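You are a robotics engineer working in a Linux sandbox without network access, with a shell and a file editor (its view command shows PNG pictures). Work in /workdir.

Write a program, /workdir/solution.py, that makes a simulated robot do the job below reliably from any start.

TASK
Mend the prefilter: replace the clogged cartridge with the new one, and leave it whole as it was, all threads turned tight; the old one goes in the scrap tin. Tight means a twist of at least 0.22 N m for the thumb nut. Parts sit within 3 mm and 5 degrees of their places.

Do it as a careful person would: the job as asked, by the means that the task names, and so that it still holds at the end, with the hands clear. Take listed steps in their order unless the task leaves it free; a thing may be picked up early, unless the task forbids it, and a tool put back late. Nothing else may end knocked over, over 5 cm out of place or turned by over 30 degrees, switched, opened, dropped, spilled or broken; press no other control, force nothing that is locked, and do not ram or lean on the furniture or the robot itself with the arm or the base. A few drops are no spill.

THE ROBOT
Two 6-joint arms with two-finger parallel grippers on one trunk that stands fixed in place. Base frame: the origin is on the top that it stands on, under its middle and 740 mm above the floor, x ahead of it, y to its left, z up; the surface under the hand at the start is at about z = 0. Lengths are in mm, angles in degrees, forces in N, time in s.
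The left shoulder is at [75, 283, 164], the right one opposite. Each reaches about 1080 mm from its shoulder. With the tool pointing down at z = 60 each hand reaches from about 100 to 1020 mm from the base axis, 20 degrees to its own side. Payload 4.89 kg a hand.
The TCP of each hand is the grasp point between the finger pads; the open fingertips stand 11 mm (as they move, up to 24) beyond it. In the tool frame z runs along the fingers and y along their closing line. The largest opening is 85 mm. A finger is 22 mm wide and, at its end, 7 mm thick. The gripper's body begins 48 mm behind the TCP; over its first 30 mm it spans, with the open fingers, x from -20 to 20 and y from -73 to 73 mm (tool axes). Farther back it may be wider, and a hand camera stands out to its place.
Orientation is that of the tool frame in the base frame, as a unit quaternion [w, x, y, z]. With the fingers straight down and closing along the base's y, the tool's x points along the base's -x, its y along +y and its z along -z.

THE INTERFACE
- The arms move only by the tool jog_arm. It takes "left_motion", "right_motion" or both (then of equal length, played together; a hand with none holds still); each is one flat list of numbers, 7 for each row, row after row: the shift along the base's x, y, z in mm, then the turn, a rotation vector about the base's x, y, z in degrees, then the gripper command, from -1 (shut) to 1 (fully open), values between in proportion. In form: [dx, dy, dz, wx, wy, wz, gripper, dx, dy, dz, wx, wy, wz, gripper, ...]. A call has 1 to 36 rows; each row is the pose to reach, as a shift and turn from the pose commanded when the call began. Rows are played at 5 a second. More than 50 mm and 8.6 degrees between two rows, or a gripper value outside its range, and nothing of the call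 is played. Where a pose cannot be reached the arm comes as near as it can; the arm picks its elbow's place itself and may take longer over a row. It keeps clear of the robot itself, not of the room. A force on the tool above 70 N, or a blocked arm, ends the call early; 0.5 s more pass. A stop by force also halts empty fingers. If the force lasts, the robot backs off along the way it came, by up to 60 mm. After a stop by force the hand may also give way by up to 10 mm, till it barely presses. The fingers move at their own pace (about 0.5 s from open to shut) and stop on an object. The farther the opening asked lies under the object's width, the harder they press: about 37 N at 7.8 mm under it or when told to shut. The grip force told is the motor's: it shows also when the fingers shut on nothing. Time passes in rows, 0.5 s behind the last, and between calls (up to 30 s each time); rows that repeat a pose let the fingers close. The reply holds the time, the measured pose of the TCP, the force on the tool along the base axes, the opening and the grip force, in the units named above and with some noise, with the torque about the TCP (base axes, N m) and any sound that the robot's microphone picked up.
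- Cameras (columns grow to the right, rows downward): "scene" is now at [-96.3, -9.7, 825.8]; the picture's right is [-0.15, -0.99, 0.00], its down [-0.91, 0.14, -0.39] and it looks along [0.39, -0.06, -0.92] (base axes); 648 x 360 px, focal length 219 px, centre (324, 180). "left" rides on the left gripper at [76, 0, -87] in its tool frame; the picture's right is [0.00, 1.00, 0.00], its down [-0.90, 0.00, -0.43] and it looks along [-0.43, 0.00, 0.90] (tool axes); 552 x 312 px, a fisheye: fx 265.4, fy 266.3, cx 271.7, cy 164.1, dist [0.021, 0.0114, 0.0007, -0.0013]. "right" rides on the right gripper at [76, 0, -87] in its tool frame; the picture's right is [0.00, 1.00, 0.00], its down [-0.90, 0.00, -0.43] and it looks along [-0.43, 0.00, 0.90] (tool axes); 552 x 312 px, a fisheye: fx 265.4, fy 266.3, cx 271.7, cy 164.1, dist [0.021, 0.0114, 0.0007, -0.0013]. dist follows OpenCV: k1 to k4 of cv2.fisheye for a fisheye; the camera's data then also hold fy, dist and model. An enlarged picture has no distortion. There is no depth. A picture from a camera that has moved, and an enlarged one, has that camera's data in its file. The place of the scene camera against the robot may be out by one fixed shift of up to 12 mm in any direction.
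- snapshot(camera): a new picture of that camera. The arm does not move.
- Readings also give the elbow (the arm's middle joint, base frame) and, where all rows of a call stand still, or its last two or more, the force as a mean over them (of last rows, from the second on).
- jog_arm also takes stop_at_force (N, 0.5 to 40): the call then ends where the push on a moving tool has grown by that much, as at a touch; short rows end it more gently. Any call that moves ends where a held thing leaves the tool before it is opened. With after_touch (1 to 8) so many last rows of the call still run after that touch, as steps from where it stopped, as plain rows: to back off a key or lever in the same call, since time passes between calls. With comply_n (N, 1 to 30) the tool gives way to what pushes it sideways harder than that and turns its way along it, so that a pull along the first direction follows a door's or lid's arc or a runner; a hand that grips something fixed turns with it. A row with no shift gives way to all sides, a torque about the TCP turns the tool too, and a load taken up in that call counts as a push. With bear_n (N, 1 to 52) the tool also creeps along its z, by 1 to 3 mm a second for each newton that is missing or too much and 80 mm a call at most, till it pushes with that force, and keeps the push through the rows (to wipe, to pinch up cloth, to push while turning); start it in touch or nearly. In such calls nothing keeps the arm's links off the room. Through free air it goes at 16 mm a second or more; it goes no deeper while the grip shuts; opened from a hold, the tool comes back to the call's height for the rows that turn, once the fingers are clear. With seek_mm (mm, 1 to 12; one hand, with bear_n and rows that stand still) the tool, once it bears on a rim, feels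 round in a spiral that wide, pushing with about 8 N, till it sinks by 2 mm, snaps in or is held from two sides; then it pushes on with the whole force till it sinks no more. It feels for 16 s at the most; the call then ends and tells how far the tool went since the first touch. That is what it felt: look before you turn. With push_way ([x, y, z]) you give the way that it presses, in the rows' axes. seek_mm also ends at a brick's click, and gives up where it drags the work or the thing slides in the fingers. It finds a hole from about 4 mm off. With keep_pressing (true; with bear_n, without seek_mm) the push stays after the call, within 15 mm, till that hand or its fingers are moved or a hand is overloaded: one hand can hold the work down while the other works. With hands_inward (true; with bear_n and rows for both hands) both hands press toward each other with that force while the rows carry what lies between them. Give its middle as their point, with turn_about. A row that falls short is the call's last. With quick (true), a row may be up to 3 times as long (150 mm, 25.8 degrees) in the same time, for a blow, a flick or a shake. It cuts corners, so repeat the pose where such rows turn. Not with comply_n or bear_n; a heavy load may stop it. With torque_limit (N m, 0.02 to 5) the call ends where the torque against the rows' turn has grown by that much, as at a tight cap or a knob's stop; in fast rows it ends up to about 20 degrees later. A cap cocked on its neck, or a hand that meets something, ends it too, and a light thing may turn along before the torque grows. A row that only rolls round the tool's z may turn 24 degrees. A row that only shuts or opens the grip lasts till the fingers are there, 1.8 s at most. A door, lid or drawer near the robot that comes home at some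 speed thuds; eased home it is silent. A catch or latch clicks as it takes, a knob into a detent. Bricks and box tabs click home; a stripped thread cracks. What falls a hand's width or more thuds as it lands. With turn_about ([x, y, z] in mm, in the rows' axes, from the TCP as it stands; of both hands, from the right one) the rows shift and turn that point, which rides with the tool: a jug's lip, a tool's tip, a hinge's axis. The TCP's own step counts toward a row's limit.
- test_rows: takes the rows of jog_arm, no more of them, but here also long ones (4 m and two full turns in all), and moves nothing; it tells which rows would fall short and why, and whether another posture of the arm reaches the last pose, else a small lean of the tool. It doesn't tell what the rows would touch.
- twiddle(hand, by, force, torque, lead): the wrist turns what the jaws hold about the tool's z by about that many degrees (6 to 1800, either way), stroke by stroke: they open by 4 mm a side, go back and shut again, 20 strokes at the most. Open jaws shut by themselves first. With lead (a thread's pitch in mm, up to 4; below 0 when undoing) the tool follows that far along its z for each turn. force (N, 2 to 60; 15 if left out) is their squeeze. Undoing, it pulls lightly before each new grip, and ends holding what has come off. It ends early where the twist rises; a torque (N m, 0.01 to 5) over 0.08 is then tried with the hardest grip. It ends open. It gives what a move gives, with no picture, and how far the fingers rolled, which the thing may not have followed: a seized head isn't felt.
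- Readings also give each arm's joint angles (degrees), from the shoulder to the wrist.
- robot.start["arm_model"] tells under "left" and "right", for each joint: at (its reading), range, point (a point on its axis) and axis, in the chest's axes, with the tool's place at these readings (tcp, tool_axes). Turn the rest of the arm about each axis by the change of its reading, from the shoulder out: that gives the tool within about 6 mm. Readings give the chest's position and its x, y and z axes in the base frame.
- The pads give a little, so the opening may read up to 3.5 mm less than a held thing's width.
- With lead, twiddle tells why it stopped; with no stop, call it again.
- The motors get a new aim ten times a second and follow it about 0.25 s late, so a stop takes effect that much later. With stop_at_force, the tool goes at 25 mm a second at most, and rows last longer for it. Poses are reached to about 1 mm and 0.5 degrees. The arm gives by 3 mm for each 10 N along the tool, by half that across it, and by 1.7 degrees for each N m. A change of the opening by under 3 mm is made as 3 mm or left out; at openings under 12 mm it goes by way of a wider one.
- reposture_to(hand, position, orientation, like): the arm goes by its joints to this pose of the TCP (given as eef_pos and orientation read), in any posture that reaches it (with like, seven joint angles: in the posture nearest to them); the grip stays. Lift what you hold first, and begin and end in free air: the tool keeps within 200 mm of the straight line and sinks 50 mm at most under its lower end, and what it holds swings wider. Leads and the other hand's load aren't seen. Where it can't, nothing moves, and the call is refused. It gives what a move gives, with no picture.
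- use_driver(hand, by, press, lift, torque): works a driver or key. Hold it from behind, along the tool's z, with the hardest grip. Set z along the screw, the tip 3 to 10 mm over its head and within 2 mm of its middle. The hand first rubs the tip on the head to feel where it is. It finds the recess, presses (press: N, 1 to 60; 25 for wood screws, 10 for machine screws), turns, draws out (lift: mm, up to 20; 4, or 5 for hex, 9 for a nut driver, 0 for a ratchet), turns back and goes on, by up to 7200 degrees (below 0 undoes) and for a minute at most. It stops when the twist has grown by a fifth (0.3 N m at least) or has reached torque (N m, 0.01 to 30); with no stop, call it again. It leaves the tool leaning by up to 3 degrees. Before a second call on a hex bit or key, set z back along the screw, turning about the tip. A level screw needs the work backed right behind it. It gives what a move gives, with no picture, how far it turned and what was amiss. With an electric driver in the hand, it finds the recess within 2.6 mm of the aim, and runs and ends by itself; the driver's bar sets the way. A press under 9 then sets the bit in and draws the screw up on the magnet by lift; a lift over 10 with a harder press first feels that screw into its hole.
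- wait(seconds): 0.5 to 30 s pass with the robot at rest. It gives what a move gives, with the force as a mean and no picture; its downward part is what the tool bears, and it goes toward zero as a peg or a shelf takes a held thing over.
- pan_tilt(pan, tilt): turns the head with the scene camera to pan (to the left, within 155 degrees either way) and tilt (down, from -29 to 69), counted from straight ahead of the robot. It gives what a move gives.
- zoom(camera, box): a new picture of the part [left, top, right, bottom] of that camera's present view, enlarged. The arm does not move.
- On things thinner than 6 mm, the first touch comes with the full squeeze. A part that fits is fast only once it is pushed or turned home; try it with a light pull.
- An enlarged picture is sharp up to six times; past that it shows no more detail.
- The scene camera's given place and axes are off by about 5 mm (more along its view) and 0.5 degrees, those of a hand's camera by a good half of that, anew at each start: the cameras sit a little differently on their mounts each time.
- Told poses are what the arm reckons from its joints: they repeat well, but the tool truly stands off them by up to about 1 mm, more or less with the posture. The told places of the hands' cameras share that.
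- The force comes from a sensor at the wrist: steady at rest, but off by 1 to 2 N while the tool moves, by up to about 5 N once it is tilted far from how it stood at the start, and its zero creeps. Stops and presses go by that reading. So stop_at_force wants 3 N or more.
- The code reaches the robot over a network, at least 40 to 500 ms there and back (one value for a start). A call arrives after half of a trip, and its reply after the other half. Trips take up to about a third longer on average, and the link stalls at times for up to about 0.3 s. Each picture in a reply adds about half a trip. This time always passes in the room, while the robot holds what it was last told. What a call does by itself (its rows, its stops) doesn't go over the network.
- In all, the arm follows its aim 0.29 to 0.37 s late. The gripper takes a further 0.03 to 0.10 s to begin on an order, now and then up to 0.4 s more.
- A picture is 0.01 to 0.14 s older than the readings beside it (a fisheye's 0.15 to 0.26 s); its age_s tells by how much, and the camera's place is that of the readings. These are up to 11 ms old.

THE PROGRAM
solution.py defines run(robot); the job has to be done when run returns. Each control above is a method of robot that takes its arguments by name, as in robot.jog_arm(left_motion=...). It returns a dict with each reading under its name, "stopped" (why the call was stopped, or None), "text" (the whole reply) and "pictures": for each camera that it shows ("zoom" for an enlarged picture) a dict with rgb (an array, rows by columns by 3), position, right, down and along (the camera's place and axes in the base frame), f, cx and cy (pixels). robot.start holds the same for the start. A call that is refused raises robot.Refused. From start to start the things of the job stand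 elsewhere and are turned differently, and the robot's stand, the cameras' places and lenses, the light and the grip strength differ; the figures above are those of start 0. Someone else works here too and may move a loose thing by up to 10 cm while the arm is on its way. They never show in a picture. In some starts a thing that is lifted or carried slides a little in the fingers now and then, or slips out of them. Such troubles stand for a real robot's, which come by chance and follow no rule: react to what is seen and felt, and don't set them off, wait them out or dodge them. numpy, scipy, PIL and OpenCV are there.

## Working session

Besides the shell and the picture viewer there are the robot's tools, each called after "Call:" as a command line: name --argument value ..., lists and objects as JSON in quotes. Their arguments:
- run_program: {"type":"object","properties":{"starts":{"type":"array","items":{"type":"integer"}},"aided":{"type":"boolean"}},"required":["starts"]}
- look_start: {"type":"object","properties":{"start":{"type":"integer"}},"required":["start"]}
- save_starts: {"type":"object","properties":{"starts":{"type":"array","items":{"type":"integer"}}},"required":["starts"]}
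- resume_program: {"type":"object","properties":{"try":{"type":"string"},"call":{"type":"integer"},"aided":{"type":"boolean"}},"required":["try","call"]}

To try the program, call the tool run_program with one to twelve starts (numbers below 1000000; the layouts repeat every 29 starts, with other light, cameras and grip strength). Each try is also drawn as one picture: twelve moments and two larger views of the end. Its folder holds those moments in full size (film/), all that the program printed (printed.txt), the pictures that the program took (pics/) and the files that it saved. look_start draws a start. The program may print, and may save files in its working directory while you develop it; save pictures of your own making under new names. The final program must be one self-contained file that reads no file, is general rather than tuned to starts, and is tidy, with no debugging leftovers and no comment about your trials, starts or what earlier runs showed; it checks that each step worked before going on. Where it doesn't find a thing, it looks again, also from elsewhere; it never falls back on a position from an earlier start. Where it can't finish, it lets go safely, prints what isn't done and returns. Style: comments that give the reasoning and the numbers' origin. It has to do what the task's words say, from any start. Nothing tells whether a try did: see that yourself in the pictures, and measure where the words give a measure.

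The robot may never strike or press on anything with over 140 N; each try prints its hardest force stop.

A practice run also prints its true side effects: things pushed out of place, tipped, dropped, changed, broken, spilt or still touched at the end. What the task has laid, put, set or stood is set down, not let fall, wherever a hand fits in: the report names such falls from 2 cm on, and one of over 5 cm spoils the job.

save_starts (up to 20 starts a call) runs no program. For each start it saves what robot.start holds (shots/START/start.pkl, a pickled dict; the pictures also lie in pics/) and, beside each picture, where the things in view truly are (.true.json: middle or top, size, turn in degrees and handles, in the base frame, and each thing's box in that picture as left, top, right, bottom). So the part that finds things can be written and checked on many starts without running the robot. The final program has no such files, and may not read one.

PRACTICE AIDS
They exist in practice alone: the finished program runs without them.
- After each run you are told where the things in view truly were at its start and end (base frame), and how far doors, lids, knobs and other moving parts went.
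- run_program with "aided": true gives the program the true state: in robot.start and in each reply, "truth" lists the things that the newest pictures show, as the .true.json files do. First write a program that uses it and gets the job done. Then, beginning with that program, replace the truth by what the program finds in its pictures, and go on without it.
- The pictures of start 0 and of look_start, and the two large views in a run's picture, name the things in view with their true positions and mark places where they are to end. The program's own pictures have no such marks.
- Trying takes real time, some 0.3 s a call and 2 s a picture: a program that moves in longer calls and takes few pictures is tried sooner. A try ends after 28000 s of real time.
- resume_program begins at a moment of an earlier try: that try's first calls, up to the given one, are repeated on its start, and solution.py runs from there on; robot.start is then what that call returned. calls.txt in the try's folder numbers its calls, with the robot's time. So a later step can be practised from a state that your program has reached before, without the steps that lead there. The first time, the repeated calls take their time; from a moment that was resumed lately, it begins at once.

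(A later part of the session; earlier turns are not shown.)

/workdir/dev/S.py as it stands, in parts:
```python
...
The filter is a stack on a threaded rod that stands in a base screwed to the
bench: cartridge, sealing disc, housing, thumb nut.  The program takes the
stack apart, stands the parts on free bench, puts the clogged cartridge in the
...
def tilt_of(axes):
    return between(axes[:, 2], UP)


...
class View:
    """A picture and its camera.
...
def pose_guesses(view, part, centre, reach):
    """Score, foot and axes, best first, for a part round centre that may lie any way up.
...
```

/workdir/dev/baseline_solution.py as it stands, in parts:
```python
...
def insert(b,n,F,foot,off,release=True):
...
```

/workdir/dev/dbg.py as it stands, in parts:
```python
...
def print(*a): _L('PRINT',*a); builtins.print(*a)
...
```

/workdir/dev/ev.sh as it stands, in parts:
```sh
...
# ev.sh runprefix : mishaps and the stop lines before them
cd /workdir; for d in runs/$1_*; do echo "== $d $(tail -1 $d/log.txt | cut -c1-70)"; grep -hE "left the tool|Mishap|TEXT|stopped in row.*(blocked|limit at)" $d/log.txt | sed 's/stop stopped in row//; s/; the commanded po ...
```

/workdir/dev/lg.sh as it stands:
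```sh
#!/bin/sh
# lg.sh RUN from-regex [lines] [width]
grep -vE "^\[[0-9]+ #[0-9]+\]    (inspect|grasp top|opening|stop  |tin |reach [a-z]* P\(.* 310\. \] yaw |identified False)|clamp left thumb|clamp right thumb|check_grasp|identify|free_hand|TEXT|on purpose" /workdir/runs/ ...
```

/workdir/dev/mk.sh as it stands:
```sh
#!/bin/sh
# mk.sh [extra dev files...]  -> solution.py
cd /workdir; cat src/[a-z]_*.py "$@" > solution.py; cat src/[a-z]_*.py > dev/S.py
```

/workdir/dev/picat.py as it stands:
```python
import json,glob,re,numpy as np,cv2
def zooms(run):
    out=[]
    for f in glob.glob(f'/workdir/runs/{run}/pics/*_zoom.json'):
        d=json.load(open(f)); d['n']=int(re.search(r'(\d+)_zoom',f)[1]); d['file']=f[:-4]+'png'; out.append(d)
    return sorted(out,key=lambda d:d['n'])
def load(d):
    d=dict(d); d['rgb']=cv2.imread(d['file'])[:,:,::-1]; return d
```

View /workdir/runs/035_start216/film.png

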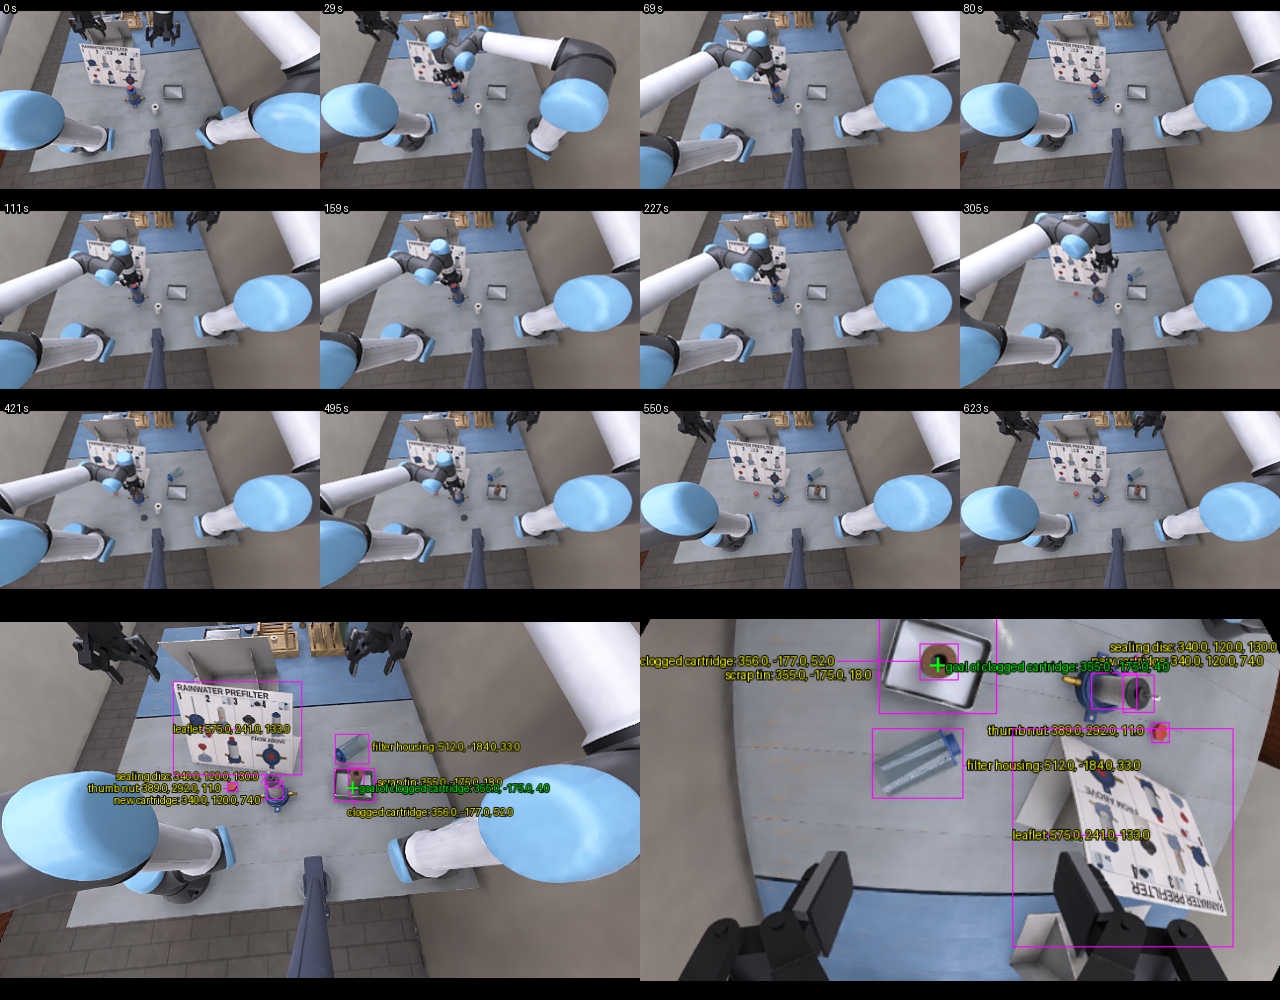

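```bash
cd /workdir && grep -E "DROP" runs/035_start220/log.txt | cut -c1-120; sed -n '/put_on left sealing/,$p' runs/035_start220/log.txt | grep -E "identif|PRINT|reach|stop  |grip|on rod" | grep -vE "reach [a-z]+ P\(.* 310\. \]" | sed 's/  */ /g; s/sealing disc/D/g; s/stopped in row//' | cut -c1-150 | awk 'NR<=34 || /PRINT|stop|True/' | head -70
```

```text
[314 #192] DROP sealing disc [410.7 333.7 194.6] 0.0
[459 #267] DROP sealing disc [367.2 235.2 195.4] 0.0
[431 #253] reach left P([405.9 317.7 30. ] yaw 0 lean 0) 0 of 19
[443 #259] grip left D
[459 #267] PRINT Mishap: the D slipped out of the fingers.
[464 #272] identify left D [349.5 80.5 9. ]
[478 #276] identified False | [307.5 59.2 18.9] t140 q0.32 | [309. 59.8 12.2] t144 q0.27 | [309.6 58.4 9. ] t180 q0.26 ([391.0, 272.0, 9.0], 0.0, -84.
[478 #276] identify left D [ 279. -186.5 13.5]
[486 #280] identified False | [ 279.9 -197.3 13.5] t136 q0.27 | [ 301.4 -215.1 13.5] t136 q0.27 | [ 267.8 -192. 20.4] t146 q0.27 ([391.0, 272.0, 9.0],
[486 #280] identify left D [ 195. -198.5 9. ]
[494 #284] identified False | [ 203.2 -195. 15.9] t141 q0.27 | [ 193.5 -213.3 20. ] t139 q0.24 | [ 237.3 -237.5 13.5] t136 q0.23 ([391.0, 272.0, 9.0],
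[494 #284] identify left D [ 199.5 -252.5 13.5]
[502 #288] identified False | [ 237.5 -247.1 13.5] t136 q0.34 | [ 230.3 -238.2 13.5] t136 q0.34 | [ 236.5 -249.9 -0.5] t167 q0.29 ([391.0, 272.0, 9.0]
[502 #288] identify left D [ 168. -284. 13.5]
[507 #289] reach left P([ 168. -284. 310.] yaw 0 lean 0) 0 of 15
[514 #292] reach left P([ 168. -284. 310.] yaw -90 lean 0) 0 of 12
[514 #293] identified False | [ 206.4 -328.1 13.5] t136 q0.21 | [ 204.4 -264.4 16.6] t6 q0.19 | [ 176.8 -309.7 15.9] t129 q0.18 ([391.0, 272.0, 9.0], 
[518 #295] identify left D [340.5 217.5 9. ]
[532 #299] identified False | [386. 234.9 6.7] t172 q0.47 | [381.3 236.4 26. ] t15 q0.21 ([391.0, 272.0, 9.0], 0.0, -84.0, 0)
[532 #299] identify left D [ 241.5 -181.5 13.5]
[540 #303] identified False | [ 197.6 -197.9 13.5] t136 q0.26 | [ 279.5 -202.5 20.6] t133 q0.26 | [ 201.4 -205.7 26.1] t173 q0.24 ([391.0, 272.0, 9.0]
[540 #303] identify left D [ 276. -291. 9.]
[544 #304] reach left P([ 276. -291. 310.] yaw 0 lean 0) 0 of 15
[548 #306] reach left P([ 276. -291. 310.] yaw -90 lean 0) 0 of 12
[548 #307] identified False | [ 283.6 -301.9 21.6] t117 q0.33 | [ 234. -331.4 13.5] t136 q0.32 | [ 301.8 -287.8 13.5] t136 q0.32 ([391.0, 272.0, 9.0],
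[548 #307] identify left D [604.5 15. 9. ]
[557 #311] identified False | [594.9 50.3 13.5] t136 q0.18 | [599.7 13.5 22.9] t130 q0.18 | [599.5 13. 29.3] t130 q0.17 ([391.0, 272.0, 9.0], 0.0, -84
[557 #311] identify left D [807. 70.5 13.5]
[561 #313] identified False ([391.0, 272.0, 9.0], 0.0, -84.0, 0)
[566 #315] identify left D [388. 273.5 9. ]
[579 #319] identified False | [351.7 242. 13.5] t136 q0.20 | [379. 237.5 13.5] t136 q0.16 ([391.0, 272.0, 9.0], 0.0, -84.0, 0)
[586 #321] identify left D [ 34.9 -30.4 9. ]
[604 #326] identified False | [ -8.4 -33.1 13.5] t136 q0.26 | [ 0.6 -12.2 13.5] t136 q0.25 | [ 9.1 5.3 13.5] t136 q0.23 ([391.0, 272.0, 9.0], 0.0, -84
[604 #326] identify left D [-85.1 526.1 9. ]
[612 #327] reach left None None of 15
[612 #327] identified False ([391.0, 272.0, 9.0], 0.0, -84.0, 0)
[695 #349] PRINT Mishap: the D is nowhere to be seen.
[951 #440] PRINT Mishap: the D is nowhere to be seen.
[1189 #522] PRINT Mishap: the right arm was stopped:  13 (right hand): the force on the tool passed its limit at 107 N (the readings are from after th
[1456 #613] PRINT Mishap: the D is nowhere to be seen.
[1578 #664] identified True | [392.4 272.1 9. ] t0 q0.85 | [392. 272.5 9. ] t180 q0.44 | [352.7 243.1 13.5] t136 q0.24 ([391.0, 272.0, 9.0], 0.0, -84.
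[1599 #676] stop {'stop_at_force': 8} [391.5 271.1 52.2] yaw -135.0 [0.8, 0.8, 1.5] 
[1599 #676] PRINT Mishap: the fingers met something beside the D.
[1607 #678] PRINT Not done: fit the D; fit the housing; screw the thumb nut tight; leave the clogged cartridge in the scrap tin.
```

View /workdir/runs/035_start220/film.png

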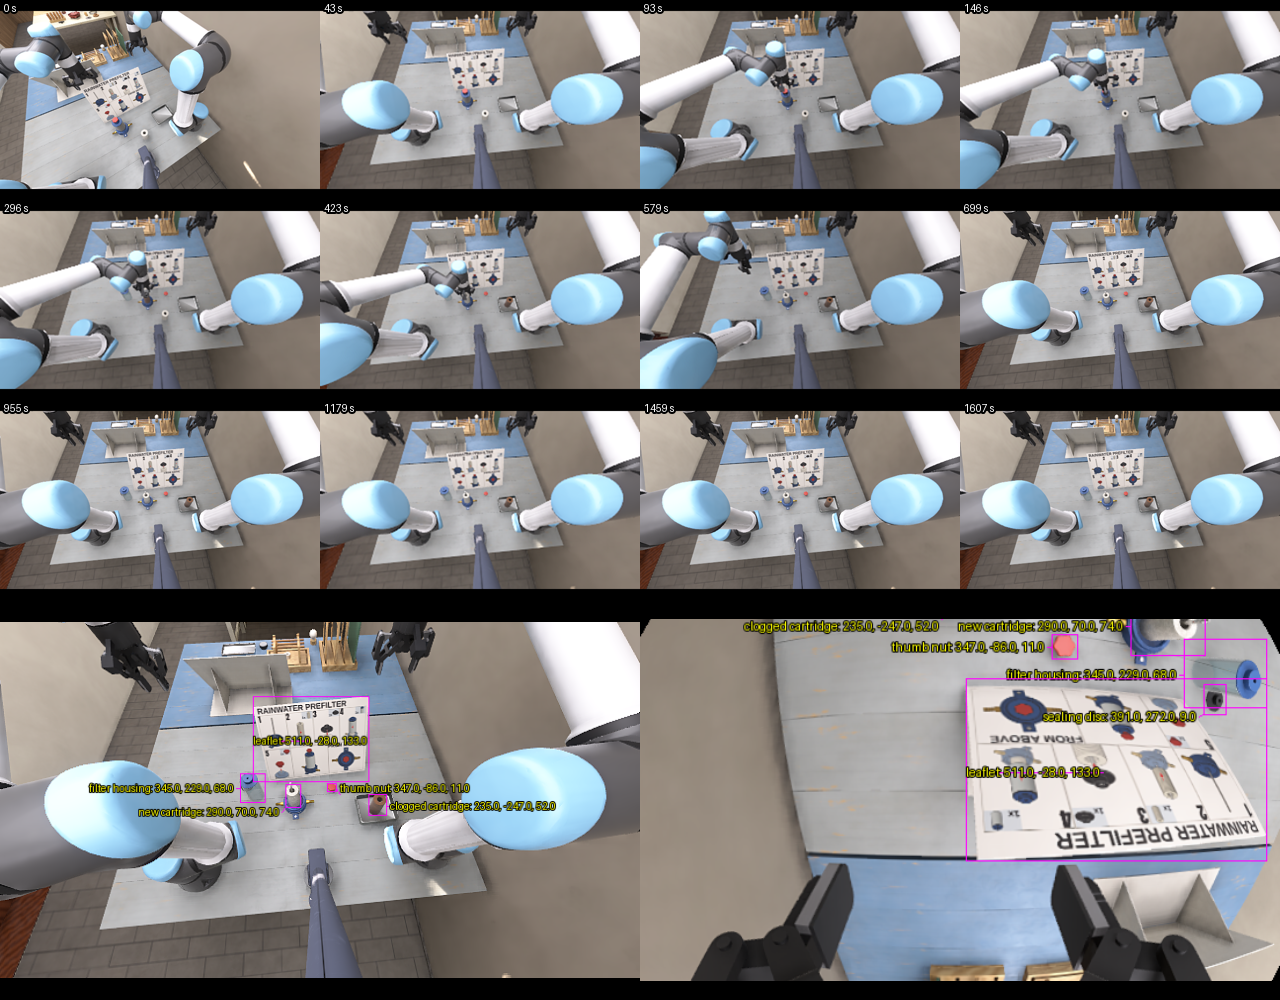

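```bash
cd /workdir && grep -B7 "passed its limit" runs/035_start220/log.txt | sed 's/  */ /g' | cut -c1-130,190-300 | head -9; python3 - <<'E'
from dev.picat import *
import cv2
z=zooms('035_start220')
sel=[d for d in z if np.hypot(d['position'][0]-388,d['position'][1]-273)<85 and d['position'][2]>380 and d['n']>300]
print([(d['n'],np.round(d['position']).tolist()) for d in sel])
ims=[cv2.resize(cv2.imread(d['file']),(400,400)) for d in sel[:3]+sel[-5:]][:8]
while len(ims)<8: ims.append(ims[0]*0)
cv2.imwrite('/tmp/m.png',np.vstack([np.hstack(ims[:4]),np.hstack(ims[4:])]))
E
```

```text
[1154 #512] identified False ([391.0, 272.0, 9.0], 0.0, -84.0, 0)
[1161 #514] identify right sealing disc [ 249.5 -327.5 13.5]
[1169 #515] reach right P([ 249.5 -327.5 310. ] yaw 0 lean 0) 0 of 15
[1173 #517] reach right P([ 249.5 -327.5 310. ] yaw -90 lean 0) 0 of 12
[1173 #518] identified False | [ 285.7 -311.2 9.8] t126 q0.28 | [ 206. -342. 12.1] t147 q0.28 | [ 266.8 -335.7 17. ] t138 q0.24 ([
[1173 #518] identify right sealing disc [ 293. -564.5 13.5]
[1185 #520] reach right P([ 293. -364.5 310. ] yaw -90 lean 0) 11 of 15
[1189 #522] stop stopped in row 13 (right hand): the force on the tool passed its limit at 107 N (the readings are from after the 2] yaw -8.1 [0.2, 4.0, 0.4] 
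[1189 #522] PRINT Mishap: the right arm was stopped: stopped in row 13 (right hand): the force on the tool passed its limit at 107se is now the measured one.
[(319, [330.0, 316.0, 398.0]), (381, [341.0, 292.0, 397.0]), (409, [312.0, 273.0, 398.0]), (413, [389.0, 348.0, 397.0]), (741, [341.0, 293.0, 397.0]), (769, [312.0, 272.0, 399.0]), (772, [388.0, 348.0, 398.0]), (1078, [341.0, 292.0, 397.0]), (1109, [314.0, 273.0, 398.0]), (1403, [341.0, 290.0, 397.0]), (1433, [313.0, 272.0, 399.0]), (1436, [390.0, 350.0, 397.0]), (1695, [417.0, 202.0, 396.0]), (1798, [341.0, 291.0, 398.0]), (1826, [313.0, 273.0, 398.0]), (1829, [390.0, 350.0, 397.0]), (1836, [446.0, 325.0, 398.0])]
```

View /tmp/m.png

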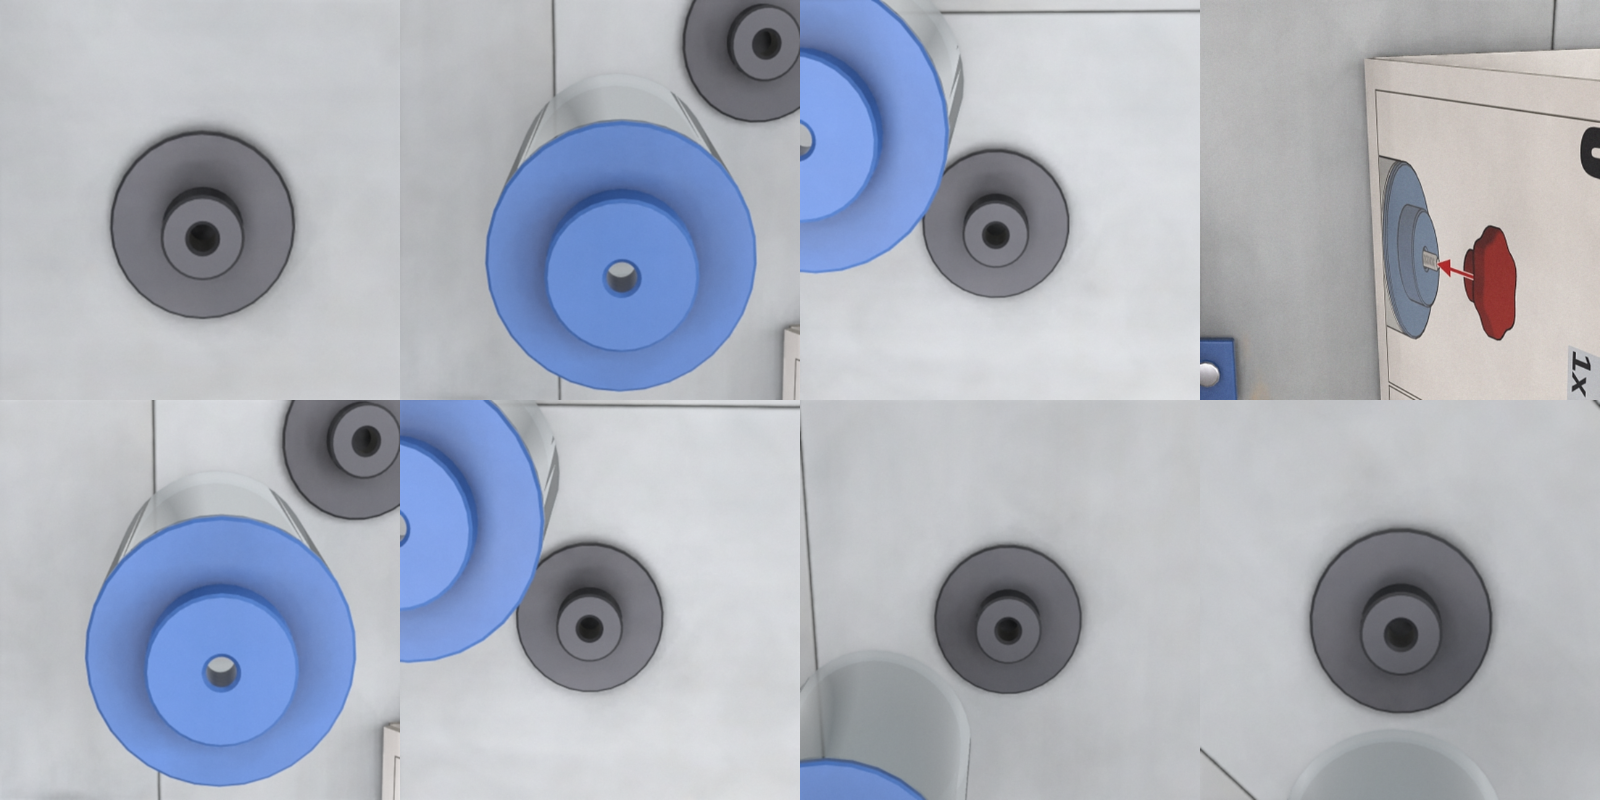

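```bash
cd /workdir && grep "stop  .*passed its limit" runs/035_start220/log.txt | sed 's/  */ /g'; awk '$2>1184 && $2<1191' runs/035_start220/calls.txt | awk '{print $3}' | uniq -c; dev/mk.sh dev/dbg.py; python3 - <<'E'
import sys; sys.path.insert(0,'dev')
from picat import *
import S
z={d['n']:d for d in zooms('035_start220')}
for n in (409,1826):
    v=S.View(load(z[n])); r,c=v.log.shape[:2]
    print(n,np.median(v.log[r//8:r*5//8,c//5:c*4//5],axis=(0,1)),np.median(v.log,axis=(0,1)))
    print([(round(float(s),2),f.round(),round(S.tilt_of(a))) for s,f,a in S.pose_guesses(v,S.DISC,np.array([388,273.5,0]),39)][:3])
E
dev/lg.sh 035_start215 "DROP clogged" 60 190 | grep -vE "set_down|grip left|put_on|fit_on|clamp left (new|hous|seal)" | head -42
```

```text
      6 s
409 [4.994199  5.1645365 5.428689 ] [5.399541  5.409462  5.4378824]
[(0.18, array([350., 236.,  20.]), 136), (0.13, array([375., 231.,  20.]), 136)]
1826 [5.07285   5.1595135 5.4188814] [5.3922896 5.4025364 5.42824  ]
[(0.13, array([352., 236.,  20.]), 136), (0.12, array([392., 272.,  18.]), 180), (0.12, array([392., 272.,  20.]), 136)]
[416 #199] DROP clogged cartridge [244.1 -82. 194.6] 0.0
[416 #199] PRINT Mishap: the clogged cartridge slipped out of the fingers.
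[416 #199] SAVED 218
[420 #201] search left clogged cartridge
[436 #208] identified True | [307.6 -72.3 34.5] t79 q0.76 | [307.6 -72.2 34.7] t101 q0.76 | [267. -81.7 47.5] t0 q0.26 ([309.0, -70.0, 34.0], -10.0, -70.0, 75)
[441 #209] reach left P([369. -86. 102.] yaw 0 lean 0) 0 of 19
[495 #236] reach left P([ 407.3 -182.2 30. ] yaw 0 lean 0) 0 of 19
[548 #262] reach left P([177.8 82.1 146. ] yaw 0 lean 0) 0 of 19
[573 #278] stop stopped in row 6 (left hand): the held thing left the tool; the commanded pose is now the measured one {} [177.4 83.2 219.7] yaw 0.3 [-0.6, 0.1, -0.4] ([180.0, 85.0, 69.0], 0
[573 #278] PRINT Mishap: the housing slipped out of the fingers.
[573 #278] SAVED 305
[577 #280] search left housing
[601 #284] reach left P([177. 82. 310.] yaw 0 lean 0) 0 of 15
[608 #286] reach left P([177. 82. 310.] yaw -90 lean 0) 0 of 12
[608 #287] identified True | [179.3 81.8 68. ] t0 q0.85 ([180.0, 83.0, 68.0], 0.0, -91.0, 0)
[612 #288] reach left P([179.3 81.8 146. ] yaw -30 lean 0) 3 of 19
[655 #310] fasten left
[660 #312] reach left P([347.4 186.8 28. ] yaw 0 lean 0) 0 of 19
[688 #326] screw_on left
[688 #326] start_thread left
[855 #397] stop stopped in row 19 (left hand): the torque grew by the amount asked; the commanded pose is now the measured one {'torque_limit': 0.14} [339.5 19.3 189.5] yaw -99.9 [2.3, -1.2,
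[855 #397] tighten left
[869 #404] stop stopped in row 6 (left hand): the torque grew by the amount asked; the commanded pose is now the measured one {'torque_limit': 0.5} [338.4 19.1 189.4] yaw 6.7 [1.4, -1.8, 0.3
[871 #405] tight True yaw -1.7 ([340.0, 20.0, 173.0], 162.0, -31.0, 0)
[875 #408] clear_up left
[878 #410] discard left
[882 #413] search left clogged cartridge
[898 #419] identified True | [308. -72.5 32.8] t79 q0.76 | [307.8 -72.5 33.3] t101 q0.75 | [303.4 -72.5 24. ] t90 q0.38 ([309.0, -70.0, 34.0], -10.0, -70.0, 75)
[898 #419] grip_askew left clogged cartridge
[904 #420] reach left P([295.7 -80.6 30. ] yaw 33 lean 0) 0 of 126
[918 #424] clamp left clogged cartridge 47.4
[923 #426] hand_over left
[926 #427] check_swivel left
[926 #428] swivel mid [308.2 -72.2 226.4] tilt 79 skew 79 q 0.41 ([284.0, -89.0, 171.0], 115.0, -14.0, 161)
[934 #429] reach left P([520. 50. 430.] yaw -120 lean 40) 0 of 8
[934 #429] check_swivel left
[934 #430] swivel mid [514.8 41.6 442.1] tilt 39 skew 79 q 0.47 ([509.0, 33.0, 380.0], 323.0, -168.0, 160)
[934 #430] take_from left left right
[946 #435] clamp right clogged cartridge 47.9
[957 #440] PRINT Mishap: the jaws shut to 0.0 mm, which is not the clogged cartridge.
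[957 #440] SAVED 483
[970 #443] PRINT Mishap: something is in the way at [296. -80. 133.].
```

```bash
cd /workdir && grep "#522\]" runs/035_start220/log.txt | head -1 | sed 's/  */ /g' | cut -c130-; sed -n '/#520\]/,/#524\]/p' runs/035_start220/log.txt | cut -c1-100; python3 - <<'E'
import pickle,glob
for f in sorted(glob.glob('runs/035_start220/state_*.pkl'),key=lambda f:int(f.split('_')[-1][:-4])):
    s=pickle.load(open(f,'rb')); print(f,s['arm'],[ (p[1][0].round(),round(p[1][1])) for p in s['right']['trail'][-4:]])
E
grep -n "11[89][0-9]\.[0-9] s jog" runs/035_start220/calls.txt | head
```

```text
 stop); the commanded pose is now the {} [ 199.2 -528.6 311.2] yaw -8.1 [0.2, 4.0, 0.4] 
[1185 #520]    reach right P([ 293.  -364.5  310. ] yaw -90 lean 0) 11 of 15
[1189 #522]    stop stopped in row 13 (right hand): the force on the tool passed its limit at 107 N 
[1189 #522] PRINT Mishap: the right arm was stopped: stopped in row 13 (right hand): the force on th
[1189 #522] SAVED 1295
[1189 #522] free_hand right
[1189 #522] put_on right sealing disc
[1189 #522] search right sealing disc
[1194 #527] identify right sealing disc [349.5  80.5   9. ]
[1205 #528]    reach right P([349.5  80.5 310. ] yaw 0 lean 0) 0 of 15
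[1208 #530]    reach right P([349.5  80.5 310. ] yaw -90 lean 0) 0 of 12
[1208 #531]    identified False | [306.5  65.5  13.5] t136 q0.33 | [310.6  59.7   9. ] t159 q0.28 | 
[1208 #531] identify right sealing disc [ 279.  -186.5   13.5]
[1216 #533]    reach right P([ 279.  -286.5  310. ] yaw 90 lean 0) 7 of 15
[1220 #535]    reach right P([ 373.  -220.7  310. ] yaw 160 lean 0) 7 of 12
[1220 #536]    identified False | [ 261.5 -188.1   18.1] t139 q0.35 | [ 270.6 -186.1   18.5] t117 q0
[1220 #536] identify right sealing disc [ 210. -215.    9.]
[1224 #537]    reach right P([ 210. -315.  310.] yaw 90 lean 0) 7 of 15
[1227 #539]    reach right P([ 304.  -249.2  310. ] yaw 160 lean 0) 7 of 12
[1227 #540]    identified False | [ 240.5 -257.1   17.8] t117 q0.45 | [ 224.9 -246.8   13.5] t136 q0
[1227 #540] identify right sealing disc [ 211.5 -260.     9. ]
[1233 #541]    reach right P([ 211.5 -360.   310. ] yaw 90 lean 0) 7 of 15
[1236 #543]    reach right P([ 305.5 -294.2  310. ] yaw 160 lean 0) 7 of 12
[1236 #544]    identified False | [ 170.7 -256.    13.5] t136 q0.33 | [ 169.5 -297.7   13.5] t136 q0
[1236 #544] identify right sealing disc [ 207.  -333.5   13.5]
[1242 #545]    reach right P([ 207.  -333.5  310. ] yaw 0 lean 0) 0 of 15
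[1246 #547]    reach right P([ 207.  -333.5  310. ] yaw -90 lean 0) 0 of 12
[1246 #548]    identified False | [ 202.1 -324.2   13.5] t136 q0.37 | [ 247.1 -332.1   13.5] t136 q0
[1254 #551] identify left sealing disc [340.5 216.    9. ]
[1262 #552]    reach left P([340.5 216.  310. ] yaw 0 lean 0) 0 of 15
[1266 #554]    reach left P([340.5 216.  310. ] yaw -90 lean 0) 0 of 12
[1266 #555]    identified False | [386.  235.5   9. ] t180 q0.44 | [383.  236.6  19. ] t153 q0.41 | 
[1266 #555] identify left sealing disc [ 207.  -177.    13.5]
[1270 #556]    reach left P([ 207. -177.  310.] yaw 0 lean 0) 0 of 15
[1274 #558]    reach left P([ 207. -177.  310.] yaw -90 lean 0) 0 of 12
[1274 #559]    identified False | [ 196.5 -193.7   13.5] t136 q0.27 | [ 200.1 -205.1   24. ] t173 q0
[1274 #559] identify left sealing disc [ 276.  -292.5    9. ]
[1278 #560]    reach left P([ 276.  -292.5  310. ] yaw 0 lean 0) 0 of 15
[1282 #562]    reach left P([ 276.  -292.5  310. ] yaw -90 lean 0) 0 of 12
[1282 #563]    identified False | [ 301.4 -250.6   13.5] t136 q0.34 | [ 283.  -300.7   13.5] t136 q0
[1282 #563] identify left sealing disc [ 196.5 -292.5   13.5]
[1287 #564]    reach left P([ 196.5 -292.5  310. ] yaw 0 lean 0) 0 of 15
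[1290 #566]    reach left P([ 196.5 -292.5  310. ] yaw -90 lean 0) 0 of 12
[1290 #567]    identified False | [ 238.3 -248.3    5.9] t158 q0.31 | [ 238.3 -247.9    5.4] t159 q0
[1290 #567] identify left sealing disc [604.5  15.    9. ]
[1296 #568]    reach left P([604.5  15.  310. ] yaw 0 lean 0) 0 of 15
[1299 #570]    reach left P([604.5  15.  310. ] yaw -90 lean 0) 0 of 12
[1299 #571]    identified False | [584.4  57.5  13.5] t136 q0.20 | [595.6   3.9  23.3] t127 q0.20 | 
[1304 #573] identify left sealing disc [389.5 275.    9. ]
[1312 #574]    reach left P([389.5 275.  310. ] yaw 0 lean 0) 0 of 15
[1316 #576]    reach left P([389.5 275.  310. ] yaw -90 lean 0) 0 of 12
[1316 #577]    identified False | [352.3 242.4  13.5] t136 q0.22 | [379.3 237.1  13.5] t136 q0.15 ([
[1323 #579] identify left sealing disc [28.9  2.6 13.5]
[1336 #580]    reach left P([ 28.9   2.6 310. ] yaw -90 lean 0) 1 of 15
[1344 #583]    reach left P([ 28.9   2.6 310. ] yaw 90 lean 0) 1 of 12
[1344 #584]    identified False | [62.  -0.2 13.5] t136 q0.33 | [-11.  -33.3  13.5] t136 q0.33 | [ -
[1344 #584] identify left sealing disc [-83.6 526.1   9. ]
[1352 #585]    reach left None None of 15
[1352 #585]    identified False ([391.0, 272.0, 9.0], 0.0, -84.0, 0)
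[1352 #585] identify left sealing disc [-49.1 577.1  13.5]
[1352 #585]    reach left None None of 15
[1352 #585]    identified False ([391.0, 272.0, 9.0], 0.0, -84.0, 0)
[1352 #585] identify left sealing disc [-76.1 -88.9  13.5]
[1374 #586]    reach left P([ 17.9 -54.7 310. ] yaw -160 lean 0) 8 of 15
[1386 #589]    reach left P([-76.1 111.1 310. ] yaw -90 lean 0) 9 of 12
[1386 #590]    identified False | [-89.9 -51.3  16.2] t134 q0.31 | [-63.8 -52.5  16.5] t146 q0.23 | 
[1386 #590] identify left sealing disc [-94.1 566.6  13.5]
[1393 #591]    reach left None None of 15
[1393 #591]    identified False ([391.0, 272.0, 9.0], 0.0, -84.0, 0)
[1401 #593] identify right sealing disc [ 249.5 -327.5   13.5]
[1409 #594]    reach right P([ 249.5 -327.5  310. ] yaw 0 lean 0) 0 of 15
[1412 #596]    reach right P([ 249.5 -327.5  310. ] yaw -90 lean 0) 0 of 12
[1412 #597]    identified False | [ 285.  -313.2   12.3] t129 q0.30 | [ 206.7 -319.4    8.5] t129 q0
[1412 #597] identify right sealing disc [417.5 125.5  13.5]
[1419 #599]    reach right P([417.5 125.5 310. ] yaw 0 lean 0) 0 of 15
[1423 #601]    reach right P([417.5 125.5 310. ] yaw -90 lean 0) 0 of 12
[1423 #602]    identified False | [419.3 123.7  15. ] t121 q0.36 | [425.8 126.2  17.1] t132 q0.30 | 
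[1423 #602] identify right sealing disc [ 591.5 -165.5    9. ]
[1428 #603]    reach right P([ 591.5 -165.5  310. ] yaw 0 lean 0) 0 of 15
[1432 #605]    reach right P([ 591.5 -165.5  310. ] yaw -90 lean 0) 0 of 12
[1432 #606]    identified False | [ 590.  -199.2   20.5] t140 q0.13 | [ 626.4 -137.7   19.1] t141 q0
[1432 #606] identify right sealing disc [854. -14.   9.]
[1437 #607]    reach right P([754. -14. 310.] yaw 0 lean 0) 5 of 15
[1437 #608]    identified False ([391.0, 272.0, 9.0], 0.0, -84.0, 0)
[1437 #608] identify right sealing disc [ 728.  -360.5   13.5]
[1443 #609]    reach right P([ 822.  -326.3  310. ] yaw -160 lean 0) 8 of 15
[1456 #612]    reach right P([ 728.  -260.5  310. ] yaw -90 lean 0) 5 of 12
[1456 #613]    identified False | [ 764.6 -335.8   10.2] t124 q0.20 ([391.0, 272.0, 9.0], 0.0, -84.0
[1456 #613] PRINT Mishap: the sealing disc is nowhere to be seen.
[1456 #613] SAVED 1690
[1456 #613] free_hand right
[1456 #613] put_on right sealing disc
[1456 #613] search right sealing disc
[1459 #616] identify right sealing disc [349.5  80.5   9. ]
[1469 #617]    reach right P([349.5  80.5 310. ] yaw 0 lean 0) 0 of 15
[1473 #619]    reach right P([349.5  80.5 310. ] yaw -90 lean 0) 0 of 12
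[1473 #620]    identified False | [307.2  64.9  13.5] t136 q0.31 | [310.   60.4  16.6] t141 q0.29 | 
[1473 #620] identify right sealing disc [207.  329.5  13.5]
[1477 #621]    reach right P([207.  329.5 310. ] yaw 0 lean 0) 0 of 15
[1481 #623]    reach right P([207.  329.5 310. ] yaw -90 lean 0) 0 of 12
[1481 #624]    identified False | [162.6 336.8  13. ] t126 q0.14 | [162.1 292.5  12. ] t128 q0.13 | 
[1481 #624] identify right sealing disc [ 276.  -185.    13.5]
[1489 #626]    reach right P([ 276. -285.  310.] yaw 90 lean 0) 7 of 15
[1493 #628]    reach right P([ 370.  -219.2  310. ] yaw 160 lean 0) 7 of 12
[1493 #629]    identified False | [ 260.8 -188.1   17.8] t137 q0.34 | [ 271.3 -188.3   13.5] t136 q0
[1493 #629] identify right sealing disc [ 195. -206.    9.]
[1496 #630]    reach right P([ 195. -306.  310.] yaw 90 lean 0) 7 of 15
[1499 #632]    reach right P([ 289.  -240.2  310. ] yaw 160 lean 0) 7 of 12
[1499 #633]    identified False | [ 225.9 -245.5   13.5] t136 q0.41 | [ 201.8 -183.8   19.3] t111 q0
[1499 #633] identify right sealing disc [ 195.  -270.5    9. ]
[1506 #634]    reach right P([ 195.  -270.5  310. ] yaw 0 lean 0) 0 of 15
[1510 #636]    reach right P([ 195.  -270.5  310. ] yaw -90 lean 0) 0 of 12
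[1510 #637]    identified False | [ 236.6 -248.5    6.5] t170 q0.48 | [ 235.6 -249.6    9.4] t147 q0
[1519 #640] identify left sealing disc [340.5 216.    9. ]
[1528 #641]    reach left P([340.5 216.  310. ] yaw 0 lean 0) 0 of 15
[1532 #643]    reach left P([340.5 216.  310. ] yaw -90 lean 0) 0 of 12
[1532 #644]    identified False | [386.4 235.6   6.1] t173 q0.46 | [379.1 234.9  14.6] t15 q0.19 ([3
[1532 #644] identify left sealing disc [ 240.  -184.5   13.5]
[1536 #645]    reach left P([ 240.  -184.5  310. ] yaw 0 lean 0) 0 of 15
[1540 #647]    reach left P([ 240.  -184.5  310. ] yaw -90 lean 0) 0 of 12
[1540 #648]    identified False | [ 200.9 -196.4   10.9] t147 q0.24 | [ 196.9 -214.6   18.6] t143 q0
[1540 #648] identify left sealing disc [ 276.  -292.5    9. ]
[1544 #649]    reach left P([ 276.  -292.5  310. ] yaw 0 lean 0) 0 of 15
[1548 #651]    reach left P([ 276.  -292.5  310. ] yaw -90 lean 0) 0 of 12
[1548 #652]    identified False | [ 284.3 -300.9   17.3] t133 q0.33 | [ 301.2 -250.9   13.5] t136 q0
[1548 #652] identify left sealing disc [ 195. -309.    9.]
[1552 #653]    reach left P([ 195. -309.  310.] yaw 0 lean 0) 0 of 15
[1556 #655]    reach left P([ 195. -309.  310.] yaw -90 lean 0) 0 of 12
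[1556 #656]    identified False | [ 203.4 -328.2   19.4] t134 q0.24 | [ 205.6 -334.1   13.5] t136 q0
[1556 #656] identify left sealing disc [810.   70.5  13.5]
[1562 #657]    reach left P([810.   70.5 310. ] yaw 0 lean 0) 0 of 15
[1562 #658]    identified False ([391.0, 272.0, 9.0], 0.0, -84.0, 0)
[1566 #660] identify left sealing disc [389.5 275.    9. ]
[1574 #661]    reach left P([389.5 275.  310. ] yaw 0 lean 0) 0 of 15
[1578 #663]    reach left P([389.5 275.  310. ] yaw -90 lean 0) 0 of 12
[1578 #664]    identified True | [392.4 272.1   9. ] t0 q0.85 | [392.  272.5   9. ] t180 q0.44 | [35
[1581 #665]    reach left P([392.4 272.1  30. ] yaw -135 lean 0) 0 of 19
[1582 #666]    reach left P([392.4 272.1  30. ] yaw -135 lean 0) 0 of 19
[1584 #668]    tin [  58.5 -117.5    0. ] 92 0.01
[1584 #669]    inspect sealing disc exp [393.9 273.6   0. ] -> [391.8 271.4  -1.5] dtilt 0.0 q 0.95 
[1594 #672]    inspect sealing disc exp [391.8 271.4   0. ] -> [391.3 271.3  -0.6] dtilt 0.0 q 0.79 
[1594 #672] grip left sealing disc
[1599 #676]    stop  {'stop_at_force': 8} [391.5 271.1  52.2] yaw -135.0 [0.8, 0.8, 1.5] 
[1599 #676] PRINT Mishap: the fingers met something beside the sealing disc.
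[1599 #676] SAVED 1781
[1599 #676] free_hand left
[1607 #678] PRINT Not done: fit the sealing disc; fit the housing; screw the thumb nut tight; leave 
runs/035_start220/state_204.pkl left []
runs/035_start220/state_290.pkl left []
runs/035_start220/state_644.pkl right [(array([758., -59., 310.]), 0), (array([769., -12., 310.]), 0), (array([769., -12., 310.]), 0), (array([ 728., -247.,  310.]), -90)]
runs/035_start220/state_976.pkl right [(array([ 731., -312.,  310.]), 0), (array([ 823., -313.,  310.]), -160), (array([ 824., -313.,  311.]), -160), (array([ 730., -147.,  310.]), -90)]
runs/035_start220/state_1295.pkl right [(array([ 480., -260.,  429.]), 0), (array([ 293., -364.,  310.]), -90)]
runs/035_start220/state_1690.pkl right [(array([ 480., -260.,  429.]), 0), (array([ 728., -260.,  310.]), -90)]
runs/035_start220/state_1781.pkl left []
1292:1292 1184.9 s jog_arm
1295:1295 1188.8 s jog_arm
1297:1297 1190.1 s jog_arm
1298:1298 1192.8 s jog_arm
1299:1299 1194.5 s jog_arm
```

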